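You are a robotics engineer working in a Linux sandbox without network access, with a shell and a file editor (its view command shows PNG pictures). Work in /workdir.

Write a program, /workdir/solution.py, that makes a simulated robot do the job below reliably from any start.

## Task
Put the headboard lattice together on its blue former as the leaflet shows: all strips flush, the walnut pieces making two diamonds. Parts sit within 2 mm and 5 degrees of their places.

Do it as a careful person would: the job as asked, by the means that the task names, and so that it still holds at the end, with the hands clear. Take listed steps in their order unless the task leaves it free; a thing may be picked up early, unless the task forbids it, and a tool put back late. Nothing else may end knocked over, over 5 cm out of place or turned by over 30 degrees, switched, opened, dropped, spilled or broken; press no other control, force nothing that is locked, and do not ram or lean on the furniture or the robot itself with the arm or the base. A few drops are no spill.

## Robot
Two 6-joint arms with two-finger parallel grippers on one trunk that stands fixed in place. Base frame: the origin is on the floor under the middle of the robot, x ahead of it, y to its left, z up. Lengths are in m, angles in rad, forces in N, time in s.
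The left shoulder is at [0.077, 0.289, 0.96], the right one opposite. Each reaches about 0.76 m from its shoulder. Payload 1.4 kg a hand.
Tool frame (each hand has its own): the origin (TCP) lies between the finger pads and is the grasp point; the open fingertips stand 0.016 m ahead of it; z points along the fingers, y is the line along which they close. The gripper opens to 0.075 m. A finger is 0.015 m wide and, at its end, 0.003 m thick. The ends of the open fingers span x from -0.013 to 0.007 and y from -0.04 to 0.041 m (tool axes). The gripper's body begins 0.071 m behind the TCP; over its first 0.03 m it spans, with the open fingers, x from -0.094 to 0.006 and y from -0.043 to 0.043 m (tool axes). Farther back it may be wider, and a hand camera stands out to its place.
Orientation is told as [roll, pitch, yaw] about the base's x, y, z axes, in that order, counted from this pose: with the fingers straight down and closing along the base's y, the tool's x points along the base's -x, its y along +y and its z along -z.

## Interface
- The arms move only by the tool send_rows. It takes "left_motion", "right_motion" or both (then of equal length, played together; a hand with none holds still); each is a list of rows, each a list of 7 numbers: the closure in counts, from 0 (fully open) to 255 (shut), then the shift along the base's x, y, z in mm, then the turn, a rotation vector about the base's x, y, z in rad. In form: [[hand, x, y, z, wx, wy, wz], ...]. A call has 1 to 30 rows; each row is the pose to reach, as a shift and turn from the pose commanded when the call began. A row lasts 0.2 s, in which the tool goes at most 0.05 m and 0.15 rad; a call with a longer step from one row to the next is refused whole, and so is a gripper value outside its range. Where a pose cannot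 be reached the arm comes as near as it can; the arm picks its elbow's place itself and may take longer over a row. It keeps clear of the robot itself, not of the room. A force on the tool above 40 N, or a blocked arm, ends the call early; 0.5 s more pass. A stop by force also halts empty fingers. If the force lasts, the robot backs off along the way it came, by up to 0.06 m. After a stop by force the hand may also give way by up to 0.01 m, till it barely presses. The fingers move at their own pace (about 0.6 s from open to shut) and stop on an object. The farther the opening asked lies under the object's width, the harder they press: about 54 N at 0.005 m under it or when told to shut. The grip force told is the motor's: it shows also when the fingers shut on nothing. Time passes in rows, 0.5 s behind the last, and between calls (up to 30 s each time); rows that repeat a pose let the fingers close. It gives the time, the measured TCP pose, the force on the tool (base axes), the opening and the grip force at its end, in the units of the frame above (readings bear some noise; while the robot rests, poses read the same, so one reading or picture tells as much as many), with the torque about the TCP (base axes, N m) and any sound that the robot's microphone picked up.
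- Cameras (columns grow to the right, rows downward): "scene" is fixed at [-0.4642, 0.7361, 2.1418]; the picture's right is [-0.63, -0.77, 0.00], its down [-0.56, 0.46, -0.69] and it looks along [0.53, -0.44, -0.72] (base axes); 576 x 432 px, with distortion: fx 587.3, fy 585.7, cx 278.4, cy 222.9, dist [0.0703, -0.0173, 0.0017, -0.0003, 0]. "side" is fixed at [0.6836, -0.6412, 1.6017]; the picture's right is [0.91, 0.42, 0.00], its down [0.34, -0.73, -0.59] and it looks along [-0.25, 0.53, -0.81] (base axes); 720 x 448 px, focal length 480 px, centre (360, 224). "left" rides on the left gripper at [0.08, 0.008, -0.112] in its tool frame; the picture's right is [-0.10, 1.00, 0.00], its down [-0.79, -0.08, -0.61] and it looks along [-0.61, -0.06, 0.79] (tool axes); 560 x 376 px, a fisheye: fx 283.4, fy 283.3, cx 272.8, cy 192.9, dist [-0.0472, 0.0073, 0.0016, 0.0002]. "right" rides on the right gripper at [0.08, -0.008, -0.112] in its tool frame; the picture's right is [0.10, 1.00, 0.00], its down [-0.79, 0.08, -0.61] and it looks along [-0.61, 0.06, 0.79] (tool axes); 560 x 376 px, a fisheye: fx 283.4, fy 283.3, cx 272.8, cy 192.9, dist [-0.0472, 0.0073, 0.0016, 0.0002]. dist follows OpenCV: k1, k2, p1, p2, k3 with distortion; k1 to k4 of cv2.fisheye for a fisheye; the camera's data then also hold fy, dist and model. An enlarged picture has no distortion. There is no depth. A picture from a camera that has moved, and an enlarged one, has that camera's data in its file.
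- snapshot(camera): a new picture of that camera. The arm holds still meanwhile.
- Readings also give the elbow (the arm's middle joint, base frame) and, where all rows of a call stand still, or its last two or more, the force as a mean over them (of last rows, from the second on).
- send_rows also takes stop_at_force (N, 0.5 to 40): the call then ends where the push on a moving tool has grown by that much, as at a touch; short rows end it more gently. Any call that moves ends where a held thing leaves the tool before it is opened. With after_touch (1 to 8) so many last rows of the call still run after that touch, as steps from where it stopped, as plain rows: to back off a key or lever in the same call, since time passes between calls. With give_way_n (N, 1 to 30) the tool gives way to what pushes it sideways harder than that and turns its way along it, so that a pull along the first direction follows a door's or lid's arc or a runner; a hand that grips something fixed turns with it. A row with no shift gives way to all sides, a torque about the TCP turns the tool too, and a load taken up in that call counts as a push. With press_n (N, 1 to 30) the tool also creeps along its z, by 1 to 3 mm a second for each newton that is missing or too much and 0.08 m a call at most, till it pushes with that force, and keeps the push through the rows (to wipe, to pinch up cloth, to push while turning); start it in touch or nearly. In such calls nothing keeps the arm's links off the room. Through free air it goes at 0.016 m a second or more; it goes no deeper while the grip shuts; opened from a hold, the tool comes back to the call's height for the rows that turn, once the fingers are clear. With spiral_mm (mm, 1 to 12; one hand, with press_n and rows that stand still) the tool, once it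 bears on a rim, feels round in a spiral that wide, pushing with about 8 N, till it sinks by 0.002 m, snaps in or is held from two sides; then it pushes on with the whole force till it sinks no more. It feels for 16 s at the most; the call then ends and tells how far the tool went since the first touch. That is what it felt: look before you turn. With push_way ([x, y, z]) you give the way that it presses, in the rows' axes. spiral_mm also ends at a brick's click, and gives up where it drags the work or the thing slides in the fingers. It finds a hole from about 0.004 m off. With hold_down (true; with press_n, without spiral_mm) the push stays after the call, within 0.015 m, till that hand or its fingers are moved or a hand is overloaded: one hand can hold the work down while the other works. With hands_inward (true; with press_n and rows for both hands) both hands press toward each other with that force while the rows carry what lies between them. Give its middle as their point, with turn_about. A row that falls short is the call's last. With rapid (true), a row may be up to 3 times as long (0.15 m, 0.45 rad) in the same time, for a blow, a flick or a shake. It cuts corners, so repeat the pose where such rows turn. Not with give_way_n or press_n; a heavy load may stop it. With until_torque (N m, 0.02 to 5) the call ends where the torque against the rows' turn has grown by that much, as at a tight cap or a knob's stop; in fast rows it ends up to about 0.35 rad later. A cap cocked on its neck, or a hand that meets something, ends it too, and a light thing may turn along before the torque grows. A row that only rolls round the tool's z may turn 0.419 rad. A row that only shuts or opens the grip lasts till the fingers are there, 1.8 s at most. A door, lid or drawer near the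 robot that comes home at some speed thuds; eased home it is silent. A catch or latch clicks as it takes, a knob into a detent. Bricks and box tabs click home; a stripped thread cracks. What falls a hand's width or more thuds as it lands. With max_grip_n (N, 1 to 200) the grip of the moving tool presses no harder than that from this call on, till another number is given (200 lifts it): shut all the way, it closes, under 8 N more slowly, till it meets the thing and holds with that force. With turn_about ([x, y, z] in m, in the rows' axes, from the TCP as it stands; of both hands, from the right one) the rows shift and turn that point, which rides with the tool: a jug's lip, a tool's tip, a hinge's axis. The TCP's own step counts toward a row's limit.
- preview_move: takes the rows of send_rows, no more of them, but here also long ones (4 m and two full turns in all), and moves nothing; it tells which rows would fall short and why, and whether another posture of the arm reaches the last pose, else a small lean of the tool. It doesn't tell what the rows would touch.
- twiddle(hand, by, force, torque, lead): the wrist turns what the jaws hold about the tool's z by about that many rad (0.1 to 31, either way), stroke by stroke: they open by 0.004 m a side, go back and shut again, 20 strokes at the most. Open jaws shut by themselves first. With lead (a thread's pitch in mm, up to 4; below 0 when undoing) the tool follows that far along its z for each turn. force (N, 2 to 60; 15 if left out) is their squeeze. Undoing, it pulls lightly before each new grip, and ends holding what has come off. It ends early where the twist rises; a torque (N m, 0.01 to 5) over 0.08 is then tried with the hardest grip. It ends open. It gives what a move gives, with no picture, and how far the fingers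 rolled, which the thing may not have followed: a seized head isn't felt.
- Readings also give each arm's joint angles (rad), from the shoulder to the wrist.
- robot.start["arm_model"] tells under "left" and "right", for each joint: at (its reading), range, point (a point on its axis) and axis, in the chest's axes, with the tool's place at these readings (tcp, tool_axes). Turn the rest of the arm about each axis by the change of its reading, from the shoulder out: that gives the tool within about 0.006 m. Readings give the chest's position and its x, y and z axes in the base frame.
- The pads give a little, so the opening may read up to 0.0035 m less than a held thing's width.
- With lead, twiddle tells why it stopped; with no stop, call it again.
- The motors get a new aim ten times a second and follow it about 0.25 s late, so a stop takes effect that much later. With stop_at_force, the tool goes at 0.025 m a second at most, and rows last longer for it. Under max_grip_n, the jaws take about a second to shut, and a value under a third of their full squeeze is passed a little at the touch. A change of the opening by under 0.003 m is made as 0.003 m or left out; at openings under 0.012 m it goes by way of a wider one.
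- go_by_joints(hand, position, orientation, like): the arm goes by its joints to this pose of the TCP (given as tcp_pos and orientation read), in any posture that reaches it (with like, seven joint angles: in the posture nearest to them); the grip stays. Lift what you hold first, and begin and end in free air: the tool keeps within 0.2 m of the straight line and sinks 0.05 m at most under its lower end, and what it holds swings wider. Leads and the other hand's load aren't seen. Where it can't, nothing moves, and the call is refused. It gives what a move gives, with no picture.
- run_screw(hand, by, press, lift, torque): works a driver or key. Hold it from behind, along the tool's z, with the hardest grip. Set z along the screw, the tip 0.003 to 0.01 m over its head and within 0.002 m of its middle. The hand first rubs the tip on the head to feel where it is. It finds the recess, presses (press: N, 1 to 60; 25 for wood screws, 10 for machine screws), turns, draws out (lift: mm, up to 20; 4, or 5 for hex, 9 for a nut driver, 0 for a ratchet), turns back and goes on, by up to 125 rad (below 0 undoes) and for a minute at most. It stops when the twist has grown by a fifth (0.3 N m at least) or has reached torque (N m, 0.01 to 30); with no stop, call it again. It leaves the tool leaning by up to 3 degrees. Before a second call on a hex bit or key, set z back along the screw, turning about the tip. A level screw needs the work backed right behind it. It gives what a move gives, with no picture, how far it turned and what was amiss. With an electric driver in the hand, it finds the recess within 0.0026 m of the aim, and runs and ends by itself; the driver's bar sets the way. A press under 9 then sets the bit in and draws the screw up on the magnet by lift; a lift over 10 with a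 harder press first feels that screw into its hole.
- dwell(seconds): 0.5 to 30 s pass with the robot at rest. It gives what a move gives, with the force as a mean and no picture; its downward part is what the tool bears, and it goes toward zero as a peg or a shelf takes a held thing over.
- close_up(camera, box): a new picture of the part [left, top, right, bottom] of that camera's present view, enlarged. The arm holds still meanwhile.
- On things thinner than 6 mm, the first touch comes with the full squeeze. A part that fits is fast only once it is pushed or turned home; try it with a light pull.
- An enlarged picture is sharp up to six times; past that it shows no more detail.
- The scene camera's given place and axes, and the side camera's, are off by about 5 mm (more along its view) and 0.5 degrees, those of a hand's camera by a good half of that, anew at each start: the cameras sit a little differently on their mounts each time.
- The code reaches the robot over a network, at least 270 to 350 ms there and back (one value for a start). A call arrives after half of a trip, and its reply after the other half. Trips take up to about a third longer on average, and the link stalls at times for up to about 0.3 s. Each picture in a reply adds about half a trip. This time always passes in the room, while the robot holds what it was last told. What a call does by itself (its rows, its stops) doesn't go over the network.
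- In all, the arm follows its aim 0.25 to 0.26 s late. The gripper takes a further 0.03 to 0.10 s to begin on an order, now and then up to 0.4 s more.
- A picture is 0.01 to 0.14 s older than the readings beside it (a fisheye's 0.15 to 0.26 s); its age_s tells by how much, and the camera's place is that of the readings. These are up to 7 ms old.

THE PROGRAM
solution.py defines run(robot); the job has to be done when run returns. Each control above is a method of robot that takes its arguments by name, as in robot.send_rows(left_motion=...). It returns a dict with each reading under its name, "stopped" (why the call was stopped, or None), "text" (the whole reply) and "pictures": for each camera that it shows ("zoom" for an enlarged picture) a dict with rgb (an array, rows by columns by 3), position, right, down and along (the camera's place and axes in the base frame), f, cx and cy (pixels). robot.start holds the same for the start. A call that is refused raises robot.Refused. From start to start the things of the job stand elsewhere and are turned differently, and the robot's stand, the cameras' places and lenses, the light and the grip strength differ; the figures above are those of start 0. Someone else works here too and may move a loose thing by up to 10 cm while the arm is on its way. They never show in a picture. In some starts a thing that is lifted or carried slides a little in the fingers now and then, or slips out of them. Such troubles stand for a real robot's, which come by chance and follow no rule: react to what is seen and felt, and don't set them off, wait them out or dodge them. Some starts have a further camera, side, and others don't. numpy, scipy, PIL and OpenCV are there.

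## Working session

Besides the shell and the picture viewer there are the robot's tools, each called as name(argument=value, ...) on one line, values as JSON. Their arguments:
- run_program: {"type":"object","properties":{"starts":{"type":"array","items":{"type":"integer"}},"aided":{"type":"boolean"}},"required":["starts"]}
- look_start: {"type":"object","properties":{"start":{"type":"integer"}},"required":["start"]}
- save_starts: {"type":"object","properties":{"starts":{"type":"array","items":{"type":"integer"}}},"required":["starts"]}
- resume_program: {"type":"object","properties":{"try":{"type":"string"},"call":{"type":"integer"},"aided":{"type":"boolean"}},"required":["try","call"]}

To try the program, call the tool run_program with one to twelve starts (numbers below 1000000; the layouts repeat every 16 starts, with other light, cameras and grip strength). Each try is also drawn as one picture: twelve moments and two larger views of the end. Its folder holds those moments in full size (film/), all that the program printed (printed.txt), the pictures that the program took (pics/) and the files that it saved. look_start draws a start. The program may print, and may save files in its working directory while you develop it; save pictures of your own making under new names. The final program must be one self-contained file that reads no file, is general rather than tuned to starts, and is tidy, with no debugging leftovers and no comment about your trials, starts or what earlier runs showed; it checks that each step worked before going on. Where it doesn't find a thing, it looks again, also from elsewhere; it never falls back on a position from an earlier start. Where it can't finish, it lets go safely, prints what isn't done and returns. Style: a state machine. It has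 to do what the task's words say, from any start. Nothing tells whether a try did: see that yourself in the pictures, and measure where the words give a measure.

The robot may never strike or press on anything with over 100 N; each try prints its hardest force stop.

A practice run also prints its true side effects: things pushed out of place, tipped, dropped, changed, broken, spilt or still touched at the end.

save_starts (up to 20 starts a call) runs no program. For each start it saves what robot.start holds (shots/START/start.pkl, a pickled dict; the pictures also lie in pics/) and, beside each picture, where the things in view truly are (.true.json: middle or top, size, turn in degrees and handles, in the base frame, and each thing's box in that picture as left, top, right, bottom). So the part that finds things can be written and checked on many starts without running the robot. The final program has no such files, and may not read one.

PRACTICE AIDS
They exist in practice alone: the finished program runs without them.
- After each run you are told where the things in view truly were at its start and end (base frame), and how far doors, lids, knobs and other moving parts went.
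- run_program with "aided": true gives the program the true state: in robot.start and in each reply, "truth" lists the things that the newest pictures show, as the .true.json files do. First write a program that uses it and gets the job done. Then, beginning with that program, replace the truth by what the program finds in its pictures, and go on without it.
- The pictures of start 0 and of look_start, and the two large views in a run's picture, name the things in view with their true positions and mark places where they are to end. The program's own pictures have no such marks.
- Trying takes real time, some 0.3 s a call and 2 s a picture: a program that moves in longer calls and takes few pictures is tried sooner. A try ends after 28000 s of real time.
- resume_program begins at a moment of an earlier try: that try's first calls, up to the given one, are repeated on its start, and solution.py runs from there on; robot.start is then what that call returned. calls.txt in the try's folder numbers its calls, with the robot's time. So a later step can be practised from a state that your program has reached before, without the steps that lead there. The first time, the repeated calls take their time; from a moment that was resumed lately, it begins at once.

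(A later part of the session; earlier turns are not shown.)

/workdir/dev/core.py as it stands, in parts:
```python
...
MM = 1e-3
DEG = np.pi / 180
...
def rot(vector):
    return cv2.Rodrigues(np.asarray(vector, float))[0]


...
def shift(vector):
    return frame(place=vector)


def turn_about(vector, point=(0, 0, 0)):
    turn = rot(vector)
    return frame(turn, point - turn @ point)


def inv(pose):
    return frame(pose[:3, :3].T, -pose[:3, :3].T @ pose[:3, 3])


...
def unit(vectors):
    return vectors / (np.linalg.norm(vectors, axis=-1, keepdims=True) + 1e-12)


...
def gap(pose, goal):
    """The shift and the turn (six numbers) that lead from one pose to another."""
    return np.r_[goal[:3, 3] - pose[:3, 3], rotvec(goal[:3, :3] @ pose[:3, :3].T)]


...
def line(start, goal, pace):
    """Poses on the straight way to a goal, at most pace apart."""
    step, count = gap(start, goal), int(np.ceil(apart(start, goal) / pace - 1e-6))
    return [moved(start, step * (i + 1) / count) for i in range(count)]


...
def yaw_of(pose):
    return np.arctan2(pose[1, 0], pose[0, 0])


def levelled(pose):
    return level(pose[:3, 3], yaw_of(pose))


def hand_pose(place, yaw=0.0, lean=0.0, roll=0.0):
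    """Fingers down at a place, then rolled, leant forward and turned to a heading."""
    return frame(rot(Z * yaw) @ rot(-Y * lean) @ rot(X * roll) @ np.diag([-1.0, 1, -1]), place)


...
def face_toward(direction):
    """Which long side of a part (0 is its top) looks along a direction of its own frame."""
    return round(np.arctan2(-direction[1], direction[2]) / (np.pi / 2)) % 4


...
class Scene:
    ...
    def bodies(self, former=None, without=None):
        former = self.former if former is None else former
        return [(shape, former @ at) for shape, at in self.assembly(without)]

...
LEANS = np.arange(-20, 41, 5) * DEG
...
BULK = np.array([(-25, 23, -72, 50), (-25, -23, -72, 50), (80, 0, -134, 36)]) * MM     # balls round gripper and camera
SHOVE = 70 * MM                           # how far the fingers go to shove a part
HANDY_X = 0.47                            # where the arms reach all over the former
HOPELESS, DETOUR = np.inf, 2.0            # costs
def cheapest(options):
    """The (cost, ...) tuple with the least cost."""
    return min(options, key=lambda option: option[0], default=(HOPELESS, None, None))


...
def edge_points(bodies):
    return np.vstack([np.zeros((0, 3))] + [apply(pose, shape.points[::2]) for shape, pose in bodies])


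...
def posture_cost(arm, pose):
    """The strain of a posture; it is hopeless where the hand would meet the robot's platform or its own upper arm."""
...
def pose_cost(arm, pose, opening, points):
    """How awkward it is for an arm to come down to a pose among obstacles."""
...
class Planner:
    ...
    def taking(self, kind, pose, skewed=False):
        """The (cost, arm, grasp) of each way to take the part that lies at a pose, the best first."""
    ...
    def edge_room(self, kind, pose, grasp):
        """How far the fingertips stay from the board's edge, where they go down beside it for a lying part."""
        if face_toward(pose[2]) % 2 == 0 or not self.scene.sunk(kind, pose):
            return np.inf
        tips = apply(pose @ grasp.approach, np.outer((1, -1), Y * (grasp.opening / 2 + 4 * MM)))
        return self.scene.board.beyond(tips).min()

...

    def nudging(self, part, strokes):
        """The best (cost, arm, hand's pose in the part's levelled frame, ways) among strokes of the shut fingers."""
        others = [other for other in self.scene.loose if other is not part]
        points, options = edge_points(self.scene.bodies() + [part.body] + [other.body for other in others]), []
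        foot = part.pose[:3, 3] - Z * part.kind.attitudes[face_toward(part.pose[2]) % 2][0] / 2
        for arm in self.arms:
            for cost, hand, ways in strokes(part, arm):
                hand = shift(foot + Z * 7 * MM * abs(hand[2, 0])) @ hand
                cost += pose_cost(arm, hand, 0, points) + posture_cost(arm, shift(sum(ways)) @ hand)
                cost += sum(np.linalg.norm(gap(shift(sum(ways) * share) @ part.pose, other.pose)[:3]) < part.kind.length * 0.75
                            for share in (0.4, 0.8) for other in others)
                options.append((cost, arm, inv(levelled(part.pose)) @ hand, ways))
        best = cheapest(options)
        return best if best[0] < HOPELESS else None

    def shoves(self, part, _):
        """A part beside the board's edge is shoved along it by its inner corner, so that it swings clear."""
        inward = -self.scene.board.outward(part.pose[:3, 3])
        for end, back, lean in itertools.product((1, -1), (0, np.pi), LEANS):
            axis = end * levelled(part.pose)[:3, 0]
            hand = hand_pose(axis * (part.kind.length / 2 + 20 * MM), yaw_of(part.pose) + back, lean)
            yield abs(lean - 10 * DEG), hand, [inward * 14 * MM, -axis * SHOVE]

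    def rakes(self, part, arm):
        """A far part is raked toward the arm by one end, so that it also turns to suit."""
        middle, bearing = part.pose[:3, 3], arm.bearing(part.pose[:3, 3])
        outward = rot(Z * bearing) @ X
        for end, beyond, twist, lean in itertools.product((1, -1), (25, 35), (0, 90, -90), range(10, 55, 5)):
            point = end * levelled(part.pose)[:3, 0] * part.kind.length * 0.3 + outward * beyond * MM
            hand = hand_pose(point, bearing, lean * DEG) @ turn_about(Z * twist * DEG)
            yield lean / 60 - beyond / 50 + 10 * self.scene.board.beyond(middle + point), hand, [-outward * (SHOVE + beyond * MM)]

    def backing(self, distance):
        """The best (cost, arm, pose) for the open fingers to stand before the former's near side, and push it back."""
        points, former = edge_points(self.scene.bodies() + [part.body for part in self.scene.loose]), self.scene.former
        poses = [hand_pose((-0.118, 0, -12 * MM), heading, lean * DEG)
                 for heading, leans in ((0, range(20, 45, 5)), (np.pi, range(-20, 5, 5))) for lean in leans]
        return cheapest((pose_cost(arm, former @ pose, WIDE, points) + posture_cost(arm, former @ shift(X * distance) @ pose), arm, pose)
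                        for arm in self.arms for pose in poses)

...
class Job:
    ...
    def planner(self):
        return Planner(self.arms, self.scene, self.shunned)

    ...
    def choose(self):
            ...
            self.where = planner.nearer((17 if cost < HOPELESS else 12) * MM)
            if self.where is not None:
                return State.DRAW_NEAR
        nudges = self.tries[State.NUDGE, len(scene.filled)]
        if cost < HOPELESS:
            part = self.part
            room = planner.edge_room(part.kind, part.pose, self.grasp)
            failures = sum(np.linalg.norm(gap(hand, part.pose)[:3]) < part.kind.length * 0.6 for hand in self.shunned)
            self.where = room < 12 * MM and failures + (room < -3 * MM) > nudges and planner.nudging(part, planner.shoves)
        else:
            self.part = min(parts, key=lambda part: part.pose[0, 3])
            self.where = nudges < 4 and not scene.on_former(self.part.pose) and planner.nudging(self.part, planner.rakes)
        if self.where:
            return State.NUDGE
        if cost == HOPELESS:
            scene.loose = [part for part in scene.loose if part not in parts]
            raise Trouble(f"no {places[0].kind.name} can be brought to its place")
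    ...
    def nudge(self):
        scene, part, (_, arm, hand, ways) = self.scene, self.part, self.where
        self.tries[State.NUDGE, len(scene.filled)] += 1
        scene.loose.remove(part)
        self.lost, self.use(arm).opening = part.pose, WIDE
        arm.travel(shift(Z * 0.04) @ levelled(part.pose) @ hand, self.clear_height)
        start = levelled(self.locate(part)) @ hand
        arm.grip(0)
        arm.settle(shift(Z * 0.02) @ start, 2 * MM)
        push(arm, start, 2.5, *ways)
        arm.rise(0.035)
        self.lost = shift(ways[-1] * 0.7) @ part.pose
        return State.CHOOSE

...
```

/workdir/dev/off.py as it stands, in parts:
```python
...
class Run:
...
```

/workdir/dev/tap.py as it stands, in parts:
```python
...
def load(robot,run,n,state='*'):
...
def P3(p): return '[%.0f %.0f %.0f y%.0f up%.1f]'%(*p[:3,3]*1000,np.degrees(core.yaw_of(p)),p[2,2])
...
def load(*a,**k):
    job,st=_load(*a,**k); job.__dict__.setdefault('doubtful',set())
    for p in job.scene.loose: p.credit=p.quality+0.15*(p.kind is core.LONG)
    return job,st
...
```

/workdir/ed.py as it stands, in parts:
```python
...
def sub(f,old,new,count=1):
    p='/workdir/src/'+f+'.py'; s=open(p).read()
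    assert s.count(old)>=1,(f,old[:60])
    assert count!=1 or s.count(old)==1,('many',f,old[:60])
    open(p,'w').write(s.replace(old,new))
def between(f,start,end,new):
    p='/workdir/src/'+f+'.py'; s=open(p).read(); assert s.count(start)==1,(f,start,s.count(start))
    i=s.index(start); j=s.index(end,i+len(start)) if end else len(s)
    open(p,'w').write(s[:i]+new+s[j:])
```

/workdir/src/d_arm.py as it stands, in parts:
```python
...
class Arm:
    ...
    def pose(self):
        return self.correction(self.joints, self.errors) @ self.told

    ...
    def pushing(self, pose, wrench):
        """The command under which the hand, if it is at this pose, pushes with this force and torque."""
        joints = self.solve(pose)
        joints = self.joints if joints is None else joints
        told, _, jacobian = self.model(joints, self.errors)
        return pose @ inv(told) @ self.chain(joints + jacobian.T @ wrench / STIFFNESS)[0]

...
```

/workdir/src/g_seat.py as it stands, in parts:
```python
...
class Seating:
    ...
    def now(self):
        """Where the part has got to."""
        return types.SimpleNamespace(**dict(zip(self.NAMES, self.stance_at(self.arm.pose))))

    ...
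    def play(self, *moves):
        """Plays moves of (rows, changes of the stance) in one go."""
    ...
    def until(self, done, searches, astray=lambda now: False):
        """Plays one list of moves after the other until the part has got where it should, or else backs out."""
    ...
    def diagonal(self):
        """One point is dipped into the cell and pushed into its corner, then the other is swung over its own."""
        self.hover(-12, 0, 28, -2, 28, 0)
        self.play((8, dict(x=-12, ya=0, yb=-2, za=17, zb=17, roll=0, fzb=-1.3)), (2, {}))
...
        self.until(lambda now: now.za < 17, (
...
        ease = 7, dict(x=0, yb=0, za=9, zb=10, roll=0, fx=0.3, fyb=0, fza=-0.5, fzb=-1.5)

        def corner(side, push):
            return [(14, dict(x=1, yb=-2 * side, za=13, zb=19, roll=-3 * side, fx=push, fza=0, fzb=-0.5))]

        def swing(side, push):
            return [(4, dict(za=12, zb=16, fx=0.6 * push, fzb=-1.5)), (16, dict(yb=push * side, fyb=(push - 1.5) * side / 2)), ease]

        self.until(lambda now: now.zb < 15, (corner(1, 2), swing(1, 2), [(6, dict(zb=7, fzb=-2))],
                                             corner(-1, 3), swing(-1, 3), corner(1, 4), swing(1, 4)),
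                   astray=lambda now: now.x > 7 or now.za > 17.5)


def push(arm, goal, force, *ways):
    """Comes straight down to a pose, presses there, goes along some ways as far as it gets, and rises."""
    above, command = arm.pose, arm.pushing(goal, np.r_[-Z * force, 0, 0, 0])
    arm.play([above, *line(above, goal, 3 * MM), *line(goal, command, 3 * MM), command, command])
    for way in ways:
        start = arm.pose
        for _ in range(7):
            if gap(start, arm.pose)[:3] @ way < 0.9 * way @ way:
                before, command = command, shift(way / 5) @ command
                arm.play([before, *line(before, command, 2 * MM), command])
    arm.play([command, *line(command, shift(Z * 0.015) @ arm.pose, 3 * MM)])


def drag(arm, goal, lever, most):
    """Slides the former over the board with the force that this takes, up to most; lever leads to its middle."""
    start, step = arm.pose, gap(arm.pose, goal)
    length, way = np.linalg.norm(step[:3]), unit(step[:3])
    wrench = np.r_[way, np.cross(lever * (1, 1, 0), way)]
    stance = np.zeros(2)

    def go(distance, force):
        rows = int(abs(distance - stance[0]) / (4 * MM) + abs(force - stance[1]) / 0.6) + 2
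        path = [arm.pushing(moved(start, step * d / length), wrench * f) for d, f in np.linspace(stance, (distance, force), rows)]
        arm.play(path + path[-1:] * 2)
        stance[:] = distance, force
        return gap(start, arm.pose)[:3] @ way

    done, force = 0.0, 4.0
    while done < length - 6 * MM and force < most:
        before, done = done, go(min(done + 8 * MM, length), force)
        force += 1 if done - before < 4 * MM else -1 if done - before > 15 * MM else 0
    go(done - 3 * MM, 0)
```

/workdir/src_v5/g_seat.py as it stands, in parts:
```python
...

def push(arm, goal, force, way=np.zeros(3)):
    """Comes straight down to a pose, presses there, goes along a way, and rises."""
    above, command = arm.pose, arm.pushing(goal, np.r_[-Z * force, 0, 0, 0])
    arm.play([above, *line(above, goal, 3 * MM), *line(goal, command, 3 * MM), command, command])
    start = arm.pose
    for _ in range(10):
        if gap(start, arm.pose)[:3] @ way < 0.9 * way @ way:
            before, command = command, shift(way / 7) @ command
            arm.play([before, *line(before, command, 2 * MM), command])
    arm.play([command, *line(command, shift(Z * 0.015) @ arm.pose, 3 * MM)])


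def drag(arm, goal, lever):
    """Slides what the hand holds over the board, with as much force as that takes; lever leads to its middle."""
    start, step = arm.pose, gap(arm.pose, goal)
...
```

View /workdir/v/a.png

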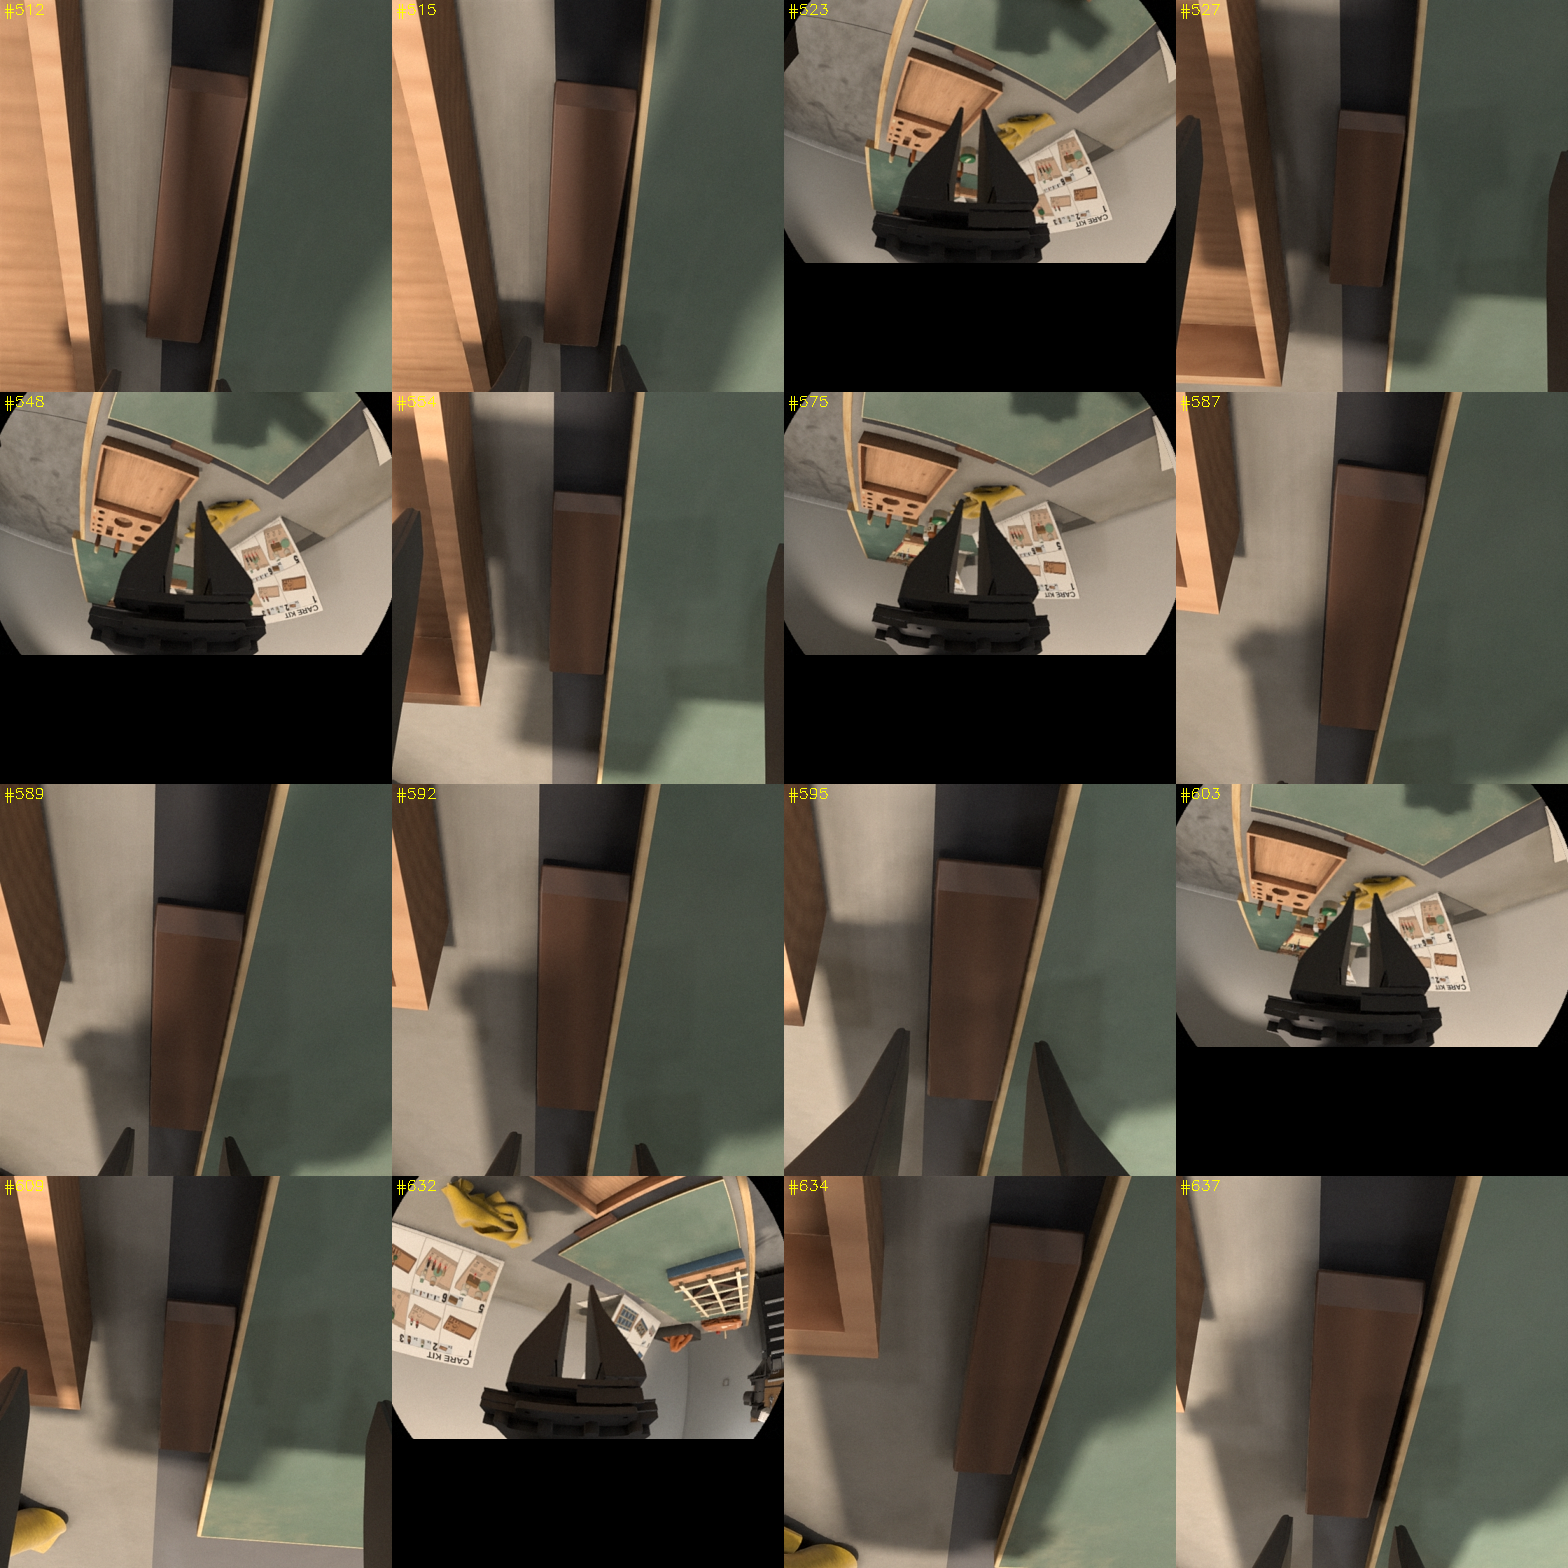

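```bash
cd /workdir && cat > /tmp/e2.py <<'EOF'
from ed import *
between('g_seat', "        ease = 7, dict(x=0, yb=0, za=9", "def push(arm", '''        ease = 7, dict(x=0, yb=0, za=8, zb=10, roll=0, fx=0.3, fyb=0, fza=-0.5, fzb=-1.5)

        def corner(side, push):
            return [(14, dict(x=2 * push, yb=-2 * side, za=13, zb=19, roll=-3 * side, fx=push, fza=0, fzb=-0.5))]

        def swing(side, push):
            return [(4, dict(x=3, za=12, zb=16, fx=0.6 * push, fzb=-1.5)),
                    (16, dict(yb=push * side, fyb=(push - 1.5) * side / 2)), ease]

        self.until(lambda now: now.zb < 15, (corner(1, 2.5), swing(1, 2), [(6, dict(za=4, zb=7, fzb=-2))],
                                             corner(-1, 3.5), swing(-1, 3), corner(1, 4.5), swing(1, 4)),
                   astray=lambda now: now.x > 8 or now.za > 17.5)


''')
between('g_seat', "def push(arm", "def drag(arm", '''def push(arm, goal, force, way=np.zeros(3)):
    """Comes straight down to a pose, presses there, goes along a way as far as it gets, and rises."""
    above, command = arm.pose, arm.pushing(goal, np.r_[-Z * force, 0, 0, 0])
    arm.play([above, *line(above, goal, 3 * MM), *line(goal, command, 3 * MM), command, command])
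    end = shift(way) @ arm.pose
    for _ in range(8):
        left = gap(arm.pose, end)[:3] @ unit(way)
        if left > 2 * MM:
            before, command = command, shift(unit(way) * min(0.7 * left, 0.02)) @ command
            arm.play([before, *line(before, command, 2 * MM), command])
    arm.play([command, *line(command, shift(Z * 0.015) @ arm.pose, 3 * MM)])


''')
between('h_plan', "    def nudging(self", "    def backing(self", '''    def nudging(self, part, strokes):
        """The best (cost, arm, hand's pose in the part's levelled frame, way) among strokes of the shut fingers."""
        others = [other for other in self.scene.loose if other is not part]
        points, options = edge_points(self.scene.bodies() + [part.body] + [other.body for other in others]), []
        for arm in self.arms:
            for cost, hand, way in strokes(part, arm):
                hand = shift(part.pose[:3, 3] + Z * 7 * MM * abs(hand[2, 0])) @ hand
                cost += pose_cost(arm, hand, 0, points) + posture_cost(arm, shift(way) @ hand)
                cost += sum(np.linalg.norm(gap(shift(way * share) @ part.pose, other.pose)[:3]) < part.kind.length * 0.75
                            for share in (0.4, 0.8) for other in others)
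                options.append((cost, arm, inv(levelled(part.pose)) @ hand, way))
        best = cheapest(options)
        return best if best[0] < HOPELESS else None

    def slides(self, part, _):
        """A part that lies close beside the board's edge is slid away from it under the fingertips."""
        board, middle = self.scene.board, part.pose[:3, 3]
        way = board.outward(middle) * np.clip(20 * MM - board.beyond(middle), 7 * MM, 11 * MM)
        for back, lean in itertools.product((0, np.pi), LEANS):
            yield abs(lean), hand_pose(Z * part.kind.width / 2, yaw_of(part.pose) + back, lean), way

    def rakes(self, part, arm):
        """A far part is raked toward the arm by one end, so that it also turns to suit."""
        middle, bearing = part.pose[:3, 3], arm.bearing(part.pose[:3, 3])
        outward, foot = rot(Z * bearing) @ X, -Z * part.kind.attitudes[face_toward(part.pose[2]) % 2][0] / 2
        for end, beyond, twist, lean in itertools.product((1, -1), (25, 35), (0, 90, -90), range(10, 55, 5)):
            point = foot + end * levelled(part.pose)[:3, 0] * part.kind.length * 0.3 + outward * beyond * MM
            hand = hand_pose(point, bearing, lean * DEG) @ turn_about(Z * twist * DEG)
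            yield lean / 60 - beyond / 50 + 10 * self.scene.board.beyond(middle + point), hand, -outward * (RAKE + beyond * MM)

''')
sub('h_plan', "SHOVE = 70 * MM                           # how far the fingers go to shove a part", "RAKE = 70 * MM                            # how far a part is raked")
sub('i_job', "planner.shoves", "planner.slides")
sub('i_job', "(_, arm, hand, ways)", "(_, arm, hand, way)")
sub('i_job', "push(arm, start, 2.5, *ways)", "push(arm, start, 2.5, way)")
sub('i_job', "shift(ways[-1] * 0.7)", "shift(way * 0.7)")
EOF
cat ed.py; PYTHONPATH=. python /tmp/e2.py && ./build.sh && sed -n '/def diagonal(self)/,/def drag/p' src/g_seat.py; for s in 49 56 57 61 50; do grep -E "CHOOSE.*up-?0\.|NUDGE|TROUBLE" runs/042_start$s/out.txt | cut -c1-120; echo; done
```

```text
import sys
def sub(f,old,new,count=1):
    p='/workdir/src/'+f+'.py'; s=open(p).read()
    assert s.count(old)>=1,(f,old[:60])
    assert count!=1 or s.count(old)==1,('many',f,old[:60])
    open(p,'w').write(s.replace(old,new))
def between(f,start,end,new):
    p='/workdir/src/'+f+'.py'; s=open(p).read(); assert s.count(start)==1,(f,start,s.count(start))
    i=s.index(start); j=s.index(end,i+len(start)) if end else len(s)
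    open(p,'w').write(s[:i]+new+s[j:])
    def diagonal(self):
        """One point is dipped into the cell and pushed into its corner, then the other is swung over its own."""
        self.hover(-12, 0, 28, -2, 28, 0)
        self.play((8, dict(x=-12, ya=0, yb=-2, za=17, zb=17, roll=0, fzb=-1.3)), (2, {}))
        self.lower_by(np.full(2, np.clip(self.now.zb - HEIGHT + 0.8, -6, 7)))
        self.until(lambda now: now.za < 17, (
            [(8, dict(x=-11, za=12, zb=19, roll=-3, fzb=-0.5))], [(8, dict(x=-19, za=11))]))
        ease = 7, dict(x=0, yb=0, za=8, zb=10, roll=0, fx=0.3, fyb=0, fza=-0.5, fzb=-1.5)

        def corner(side, push):
            return [(14, dict(x=2 * push, yb=-2 * side, za=13, zb=19, roll=-3 * side, fx=push, fza=0, fzb=-0.5))]

        def swing(side, push):
            return [(4, dict(x=3, za=12, zb=16, fx=0.6 * push, fzb=-1.5)),
                    (16, dict(yb=push * side, fyb=(push - 1.5) * side / 2)), ease]

        self.until(lambda now: now.zb < 15, (corner(1, 2.5), swing(1, 2), [(6, dict(za=4, zb=7, fzb=-2))],
                                             corner(-1, 3.5), swing(-1, 3), corner(1, 4.5), swing(1, 4)),
                   astray=lambda now: now.x > 8 or now.za > 17.5)


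def push(arm, goal, force, way=np.zeros(3)):
    """Comes straight down to a pose, presses there, goes along a way as far as it gets, and rises."""
    above, command = arm.pose, arm.pushing(goal, np.r_[-Z * force, 0, 0, 0])
    arm.play([above, *line(above, goal, 3 * MM), *line(goal, command, 3 * MM), command, command])
    end = shift(way) @ arm.pose
    for _ in range(8):
        left = gap(arm.pose, end)[:3] @ unit(way)
        if left > 2 * MM:
            before, command = command, shift(unit(way) * min(0.7 * left, 0.02)) @ command
            arm.play([before, *line(before, command, 2 * MM), command])
    arm.play([command, *line(command, shift(Z * 0.015) @ arm.pose, 3 * MM)])


def drag(arm, goal, lever, most):
#371 TROUBLE in seat : the walnut piece does not go in
#383 TROUBLE in seat : the walnut piece does not go in
#510 CHOOSE 4.1s walnut piece [501 -367 738 y-1 up0.0] along 26 dir [ 0.3  1.  -0. ]
#519 TROUBLE in pick : the walnut piece is not in the fingers
#525 NUDGE right t1250
#552 NUDGE right t1312
#585 CHOOSE 5.3s walnut piece [594 -362 740 y1 up-0.0] along 26 dir [ 0.4  0.9 -0. ]
#589 TROUBLE in pick : the walnut piece lies otherwise than it seemed
#590 CHOOSE 4.2s walnut piece [605 -360 733 y1 up-0.0] along -9 dir [ 0.5  0.9 -0. ]
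#599 TROUBLE in pick : the walnut piece is not in the fingers
#607 NUDGE right t1443
#632 CHOOSE 4.4s walnut piece [601 -374 744 y-0 up0.0] along 26 dir [ 0.6  0.8 -0. ]
#641 TROUBLE in pick : the walnut piece is not in the fingers
#649 NUDGE right t1540
#673 CHOOSE 4.1s walnut piece [613 -369 740 y-0 up0.0] along 26 dir [ 0.6  0.8 -0. ]
#682 TROUBLE in pick : the walnut piece is not in the fingers

#429 CHOOSE 4.1s walnut piece [433 -375 741 y-14 up0.0] along 26 dir [ 0.2  1.  -0. ]
#438 TROUBLE in pick : the walnut piece is not in the fingers
#442 NUDGE right t1111
#466 CHOOSE 6.3s walnut piece [425 -384 734 y-8 up-0.0] along -26 dir [ 0.1  1.  -0. ]

#182 TROUBLE in pick : the short strip is not where it was
#400 CHOOSE 6.4s walnut piece [476 -384 740 y37 up-0.0] along 9 dir [ 0.1  1.  -0. ]
#402 TROUBLE in pick : the walnut piece lies otherwise than it seemed
#426 CHOOSE 4.4s walnut piece [452 -471 733 y-3 up0.0] along 26 dir [ 0.2  1.  -0. ]
#464 TROUBLE in pick : the walnut piece is not in the fingers

#427 NUDGE right t1022
#450 TROUBLE in pick : the walnut piece lies otherwise than it seemed
#451 NUDGE right t1081
#476 CHOOSE 4.6s walnut piece [592 -477 739 y-15 up0.0] along 26 dir [ 0.6  0.8 -0. ]
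#531 NUDGE right t1274
#548 CHOOSE 7.3s walnut piece [574 -442 738 y-95 up0.0] along -9 dir [ 0.5  0.9 -0. ]

#419 CHOOSE 4.0s walnut piece [279 -470 735 y-2 up0.0] along 26 dir [ 0.1  1.  -0. ]
```

```bash
cd /workdir && f(){ grep -v found runs/042_start$1/out.txt | awk -v a=$2 -v b=$3 '{n=substr($1,2)+0} n>=a && n<=b' | grep -v " play " | sed 's/  */ /g' | cut -c1-140; echo; }; f 57 400 480; f 61 426 592; f 56 429 480
```

```text
#400 place walnut piece at x 35, y -105 [-0. 0.3] q 0.56 0.57
#400 CHOOSE 6.4s walnut piece [476 -384 740 y37 up-0.0] along 9 dir [ 0.1 1. -0. ]
#400 PICK right t960
#402 part q 0.89 7.9 -1.2 3.0 | 89.5 -0.6 -2.4 
#402 TROUBLE in pick : the walnut piece lies otherwise than it seemed
#402 RECOVER right t972
#403 CHOOSE 0.3s walnut piece [480 -377 741 y36 up1.0] along 0 dir [ 0.6 0. -0.8]
#403 PICK right t974
#405 part q 0.78 4.7 0.4 3.1 | 0.4 1.3 -0.0 
#408 part q 0.70 -1.4 0.8 1.6 | -0.3 0.6 0.4 
#410 took w 7.1 -0.5 0.0 -0.1 | 0.0 0.1 0.0
#412 SEAT right t989 walnut piece at x 35, y -35
#414 look x-11.0 A -2.3 46.6 B -4.6 46.7 r 0.0 q 0.20 0.66 dF [ 0.4 -3.3 0.6] dH -0.0 -0.0 0.0 | 0.1 0.0 -0.1
#424 CHECK right t1027
#426 place walnut piece at x 35, y -35 [-0.1 0.4] q 0.82 0.80
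#426 CHOOSE 4.4s walnut piece [452 -471 733 y-3 up0.0] along 26 dir [ 0.2 1. -0. ]
#426 PICK right t1029
#428 part q 0.67 0.2 -0.1 0.5 | 0.6 0.9 0.4 
#430 part q 0.70 -0.6 -0.3 0.1 | -0.3 -0.0 0.8 
#434 took w 19.0 0.4 0.0 -0.1 | 0.0 0.1 0.0
#436 HAND_OVER right t1052
#439 part q 0.98 -1.6 -2.1 -1.1 | -0.1 0.6 -1.3 
#441 part q 0.70 -0.8 0.3 1.2 | -0.3 -0.3 -0.0 
#444 took w 7.0 -0.2 0.0 1.1 | 0.0 -0.1 0.0
#448 LAY_DOWN left t1084 walnut piece at x 35, y 35
#456 CHOOSE 0.3s walnut piece [445 -10 794 y-44 up1.0] along 0 dir [ 0.3 0. -0.9]
#456 PICK right t1108
#458 part q 0.79 -6.2 -2.1 9.9 | 2.5 9.2 1.1 
#461 part q 0.60 1.8 -1.7 7.7 | 0.4 11.7 2.0 
#464 TROUBLE in pick : the walnut piece is not in the fingers
#464 RECOVER right t1124
#466 SURVEY right t1128
#468 CHOOSE 0.4s walnut piece [446 -7 790 y-45 up1.0] along -9 dir [-0.3 0. -0.9]
#468 PICK right t1132
#470 part q 0.82 -1.6 -4.5 1.7 | -0.4 2.0 1.4 
#473 part q 0.73 1.7 -0.6 0.3 | -0.1 0.1 -0.3 
#477 took w 7.0 1.0 0.0 -0.0 | 0.0 -0.1 0.0
#479 SEAT right t1154 walnut piece at x 35, y 35

#427 place walnut piece at x 35, y 35 [ 0.2 -0.3] q 0.86 0.86
#427 NUDGE right t1022
#429 part q 0.65 -7.3 -3.7 -2.9 | -1.2 -0.2 1.8 
#446 SURVEY right t1067
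#448 CHOOSE 0.1s walnut piece [543 -464 751 y3 up1.0] along 0 dir [ 0.4 0. -0.9]
#448 PICK right t1072
#450 part q 0.80 -1.3 -8.2 -13.7 | -90.8 6.3 2.2 
#450 TROUBLE in pick : the walnut piece lies otherwise than it seemed
#450 RECOVER right t1078
#451 NUDGE right t1081
#453 part q 0.79 -1.6 0.5 -0.5 | -0.4 -0.2 -0.6 
#474 SURVEY right t1132
#476 CHOOSE 4.6s walnut piece [592 -477 739 y-15 up0.0] along 26 dir [ 0.6 0.8 -0. ]
#476 PICK right t1138
#478 part q 0.89 5.1 4.9 -3.6 | -0.9 -2.1 -2.2 
#481 part q 0.86 0.5 0.1 0.4 | -0.5 0.0 -0.2 
#485 took w 18.7 0.0 0.0 -0.0 | 0.0 0.1 0.0
#487 HAND_OVER right t1161
#490 part q 0.63 -0.6 -3.8 -5.2 | 0.9 2.5 -0.6 
#492 part q 0.63 4.0 -0.8 -4.2 | 0.2 2.2 -0.5 
#496 took w 7.0 0.1 0.0 1.5 | 0.0 0.3 0.0
#500 LAY_DOWN left t1195 walnut piece at x 35, y -35
#508 CHOOSE 0.5s walnut piece [453 -79 797 y-44 up1.0] along 0 dir [ 0.4 0. -0.9]
#508 PICK right t1222
#510 part q 0.94 -9.8 4.9 -3.5 | -0.3 1.4 7.8 
#513 part q 0.65 1.2 0.5 -0.5 | -0.1 -0.6 -0.2 
#515 took w 7.0 0.7 0.0 -0.8 | 0.0 0.2 0.0
#517 SEAT right t1238 walnut piece at x 35, y -35
#519 look x-10.6 A -0.3 47.2 B -2.1 48.0 r -0.7 q 0.33 0.86 dF [ 2.1 -2. 1.5] dH 0.3 -0.0 -0.4 | -0.1 -0.0 -0.3
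#529 CHECK right t1273
#531 place walnut piece at x 35, y -35 [-1. 0.3] q 0.85 0.90
#531 NUDGE right t1274
#533 part q 0.74 -14.3 -0.8 -1.7 | -0.1 -6.8 -2.3 
#546 SURVEY right t1314
#548 CHOOSE 7.3s walnut piece [574 -442 738 y-95 up0.0] along -9 dir [ 0.5 0.9 -0. ]
#548 PICK right t1320
#550 part q 1.00 2.1 -5.3 -0.3 | -1.3 0.5 -0.6 
#553 part q 1.00 1.0 0.3 0.1 | 0.1 0.0 0.3 
#557 took w 18.7 0.1 0.0 -0.1 | 0.0 -0.0 0.0
#559 HAND_OVER right t1346
#564 part q 0.74 -5.7 -1.1 6.9 | 0.5 0.8 0.3 
#567 part q 0.72 -0.2 -0.1 -0.1 | -0.3 -0.4 -0.3 
#571 took w 7.0 -0.3 -0.0 -1.9 | 163.1 -0.0 -76.2
#576 LAY_DOWN left t1393 walnut piece at x 35, y 105
#583 CHOOSE 0.3s walnut piece [480 -47 792 y136 up1.0] along -9 dir [-0.5 0. -0.9]
#583 PICK left t1411
#585 part q 0.70 0.8 -1.2 -1.1 | 0.4 -0.1 -0.4 
#587 part q 0.65 -0.2 0.7 0.3 | 0.2 0.0 -0.0 
#589 took w 7.0 -0.6 0.0 -0.4 | 0.0 -0.0 -0.0
#591 SEAT left t1423 walnut piece at x 35, y 105

#429 place walnut piece at x 35, y 35 [0.1 0.7] q 0.69 0.69
#429 CHOOSE 4.1s walnut piece [433 -375 741 y-14 up0.0] along 26 dir [ 0.2 1. -0. ]
#429 PICK right t1077
#431 part q 0.73 5.7 6.1 -6.5 | -0.3 -1.5 -2.3 
#434 part q 0.76 0.3 0.1 -1.2 | -0.4 0.0 0.2 
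#438 TROUBLE in pick : the walnut piece is not in the fingers
#438 RECOVER right t1101
#440 SURVEY right t1105
#442 NUDGE right t1111
#444 part q 0.92 2.3 2.4 2.2 | 0.6 0.5 -0.7 
#464 SURVEY right t1168
#466 CHOOSE 6.3s walnut piece [425 -384 734 y-8 up-0.0] along -26 dir [ 0.1 1. -0. ]
#466 PICK right t1173
#468 part q 0.80 1.8 -0.0 0.7 | 0.6 0.3 -1.5 
#470 part q 0.81 -0.1 -0.1 -0.2 | 0.2 0.1 -0.1 
#474 took w 19.0 -0.9 0.0 0.1 | 0.0 -0.1 0.0
#476 HAND_OVER right t1199
#479 part q 0.88 0.3 -3.4 -4.0 | -0.1 0.4 -0.5 
```

```bash
cd /workdir && cat dev/off.py; ls runs/042_start49/st | sort -n | grep choose | tail -12 | tr '\n' ' '; ls runs/042_start61/st | sort -n | grep choose | tail -14 | tr '\n' ' '; ls runs/042_start56/st | sort -n | grep choose | tail -8 | tr '\n' ' '; ls runs/042_start59/st | sort -n | grep -E "seat" | tail -14 | tr '\n' ' '
cat > t45.py <<'EOF'
import sys; sys.path.insert(0,'dev')
from off import *
import tap,core,glob
from core import *
for spec in sys.argv[1:]:
    r,n=spec.rsplit(':',1); R=Run(r)
    job,st=tap.load(R,r.replace(':','_start'),int(n),'choose')
    pl=job.planner(); sc=job.scene
    for part in sc.loose:
        if face_toward(part.pose[2])%2:
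            ways=pl.taking(part.kind,part.pose)
            print(spec,tap.P3(part.pose),'beyond %.1f'%(sc.board.beyond(part.pose[:3,3])*1000),'room',[round(pl.edge_room(part.kind,part.pose,g)*1000,1) for c,a,g in ways[:3]])
            w=pl.nudging(part,pl.slides); print('   ',w and (round(w[0],2),w[1].side,w[2][:3,3]*1000,w[2][:3,2],w[3]*1000))
EOF
python t45.py 042:49:510 042:61:427 042:56:429 042:57:426 042:50:419
```

```text
"""offline: rebuild job + picture of a call"""
import sys,os,glob,json,pickle; sys.path.insert(0,'/workdir/dev'); os.environ['OMP_NUM_THREADS']='1'
os.makedirs('/tmp/off',exist_ok=True); os.chdir('/tmp/off')
import tap,core,cv2,numpy as np
from core import *
from tap import P3,six
from show import stream,rundir,picfiles
tap.OUT=sys.stdout if os.environ.get('V') else open('/dev/null','w')
class Run:
    def __init__(s,r):
        s.d=rundir(r); s.calls={c[2]['n']:c for c in stream(s.d+'/calls.pkl')}; s.pf=picfiles(s.d)
        s.states=sorted((int(os.path.basename(f).split('_')[0]),os.path.getmtime(f),os.path.basename(f)[:-4].split('_',1)[1]) for f in glob.glob(s.d+'/st/*'))
        s.start=int(s.d.split('start')[-1])
    def state(s,n): return [t for t in s.states if t[0]<n][-1]
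    def at(s,n):
        m,_,name=s.state(n); job,_=tap.load(s,os.path.basename(s.d),m,name); tap.N[0]=n
        for k in range(m+1,n+1):
            if s.calls[k][0]=='send_rows':
                job.left.readings.update(s.calls[k][2]); getattr(job,list(s.calls[k][1])[0][:-7]).take_readings()
        name,kw,r=s.calls[n]; arm=getattr(job,kw['camera']); data=dict(list(r['pictures'].values())[0]); data['rgb']=cv2.imread(s.pf[n])[...,::-1].copy()
        s.snapshot=lambda **k:dict(pictures={kw['camera']:data})
        return job,arm,arm.look()
    def pics(s,state): return [n for n in s.pf if s.state(n)[2]==state]
def truth(st):
    T={}
    for f in glob.glob('/workdir/shots/%d/pics/*.true.json'%(st%16)):
        for t in json.load(open(f))['things']: T[tuple(t['centre'])]=t
    return [(LONG if 'long' in t['name'] else SHORT if 'short' in t['name'] else DIAGONAL,np.array(c),t['yaw']) for c,t in T.items()]
552_choose.pkl 573_choose.pkl 585_choose.pkl 590_choose.pkl 601_choose.pkl 607_choose.pkl 630_choose.pkl 632_choose.pkl 643_choose.pkl 649_choose.pkl 671_choose.pkl 673_choose.pkl 636_choose.pkl 638_choose.pkl 640_choose.pkl 642_choose.pkl 644_choose.pkl 646_choose.pkl 648_choose.pkl 650_choose.pkl 652_choose.pkl 654_choose.pkl 657_choose.pkl 659_choose.pkl 662_choose.pkl 664_choose.pkl 552_choose.pkl 554_choose.pkl 557_choose.pkl 559_choose.pkl 562_choose.pkl 564_choose.pkl 567_choose.pkl 570_choose.pkl 288_seat.pkl 311_seat.pkl 336_seat.pkl 348_seat.pkl 360_seat.pkl 403_seat.pkl 444_seat.pkl 467_seat.pkl 479_seat.pkl 491_seat.pkl 537_seat.pkl 564_seat.pkl 592_seat.pkl 650_seat.pkl Traceback (most recent call last):
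  File "/workdir/t45.py", line 7, in <module>
    job,st=tap.load(R,r.replace(':','_start'),int(n),'choose')
           ~~~~~~~~^^^^^^^^^^^^^^^^^^^^^^^^^^^^^^^^^^^^^^^^^^^
  File "/workdir/dev/tap.py", line 122, in load
    job,st=_load2(robot,run,n,state)
           ~~~~~~^^^^^^^^^^^^^^^^^^^
  File "/workdir/dev/tap.py", line 117, in load
    job,st=_load(*a,**k); job.__dict__.setdefault('doubtful',set())
           ~~~~~^^^^^^^^
  File "/workdir/dev/tap.py", line 59, in load
    path=sorted(glob.glob('/workdir/runs/%s/st/%d_%s.pkl'%(run,n,state)),key=os.path.getmtime)[0]; o=objects()
         ~~~~~~~~~~~~~~~~~~~~~~~~~~~~~~~~~~~~~~~~~~~~~~~~~~~~~~~~~~~~~~~~~~~~~~~~~~~~~~~~~~~~~^^^
IndexError: list index out of range
```

```bash
cd /workdir && for s in 49 61 56 57 50; do ls runs/042_start$s/st | sort -n | grep choose | awk -F_ '$1>410 && $1<530 {printf $1" "}'; echo; done
```

```text
411 413 416 418 420 423 446 469 486 509 521 525 
427 446 448 451 474 476 507 
429 440 442 464 466 495 521 
426 455 466 468 493 508 
419 456 459 461 463 465 467 469 471 473 475 477 479 482 485 487 489 491 
```

```bash
cd /workdir && python t45.py 042:49:509 042:61:427 042:56:429 042:57:426 042:50:419
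```

```text
042:49:509 [501 -367 738 y-1 up0.0] beyond 16.7 room [np.float64(0.0), np.float64(0.0), np.float64(0.0)]
    (np.float64(0.11), 'right', array([0. , 0. , 4.6]), array([ 0.1, -0. , -1. ]), array([ 0.1, -7. , -0. ]))
042:61:427 [673 -452 741 y73 up0.0] beyond -5.8 room []
    None
042:61:427 [514 -468 742 y1 up-0.0] beyond 4.9 room [np.float64(-12.5), np.float64(-12.5), np.float64(-12.5)]
    (np.float64(0.24), 'right', array([0. , 0. , 5.2]), array([ 0.2, -0. , -1. ]), array([  0.1, -11. ,  -0. ]))
042:56:429 [433 -375 741 y-14 up0.0] beyond 14.4 room [np.float64(3.7), np.float64(3.7), np.float64(3.7)]
    (np.float64(0.02), 'right', array([0., 0., 4.]), array([ 0.,  0., -1.]), array([-0., -7., -0.]))
042:57:426 [452 -471 733 y-3 up0.0] beyond 14.5 room [np.float64(-0.9), np.float64(-0.9), np.float64(-0.9)]
    (np.float64(0.02), 'right', array([0., 0., 4.]), array([ 0.,  0., -1.]), array([ 0.1, -7. , -0. ]))
042:50:419 [279 -470 735 y-2 up0.0] beyond 17.6 room [np.float64(1.3), np.float64(1.3), np.float64(1.3)]
    (np.float64(0.01), 'right', array([0., 0., 4.]), array([ 0.,  0., -1.]), array([ 0.1, -7. , -0. ]))
```

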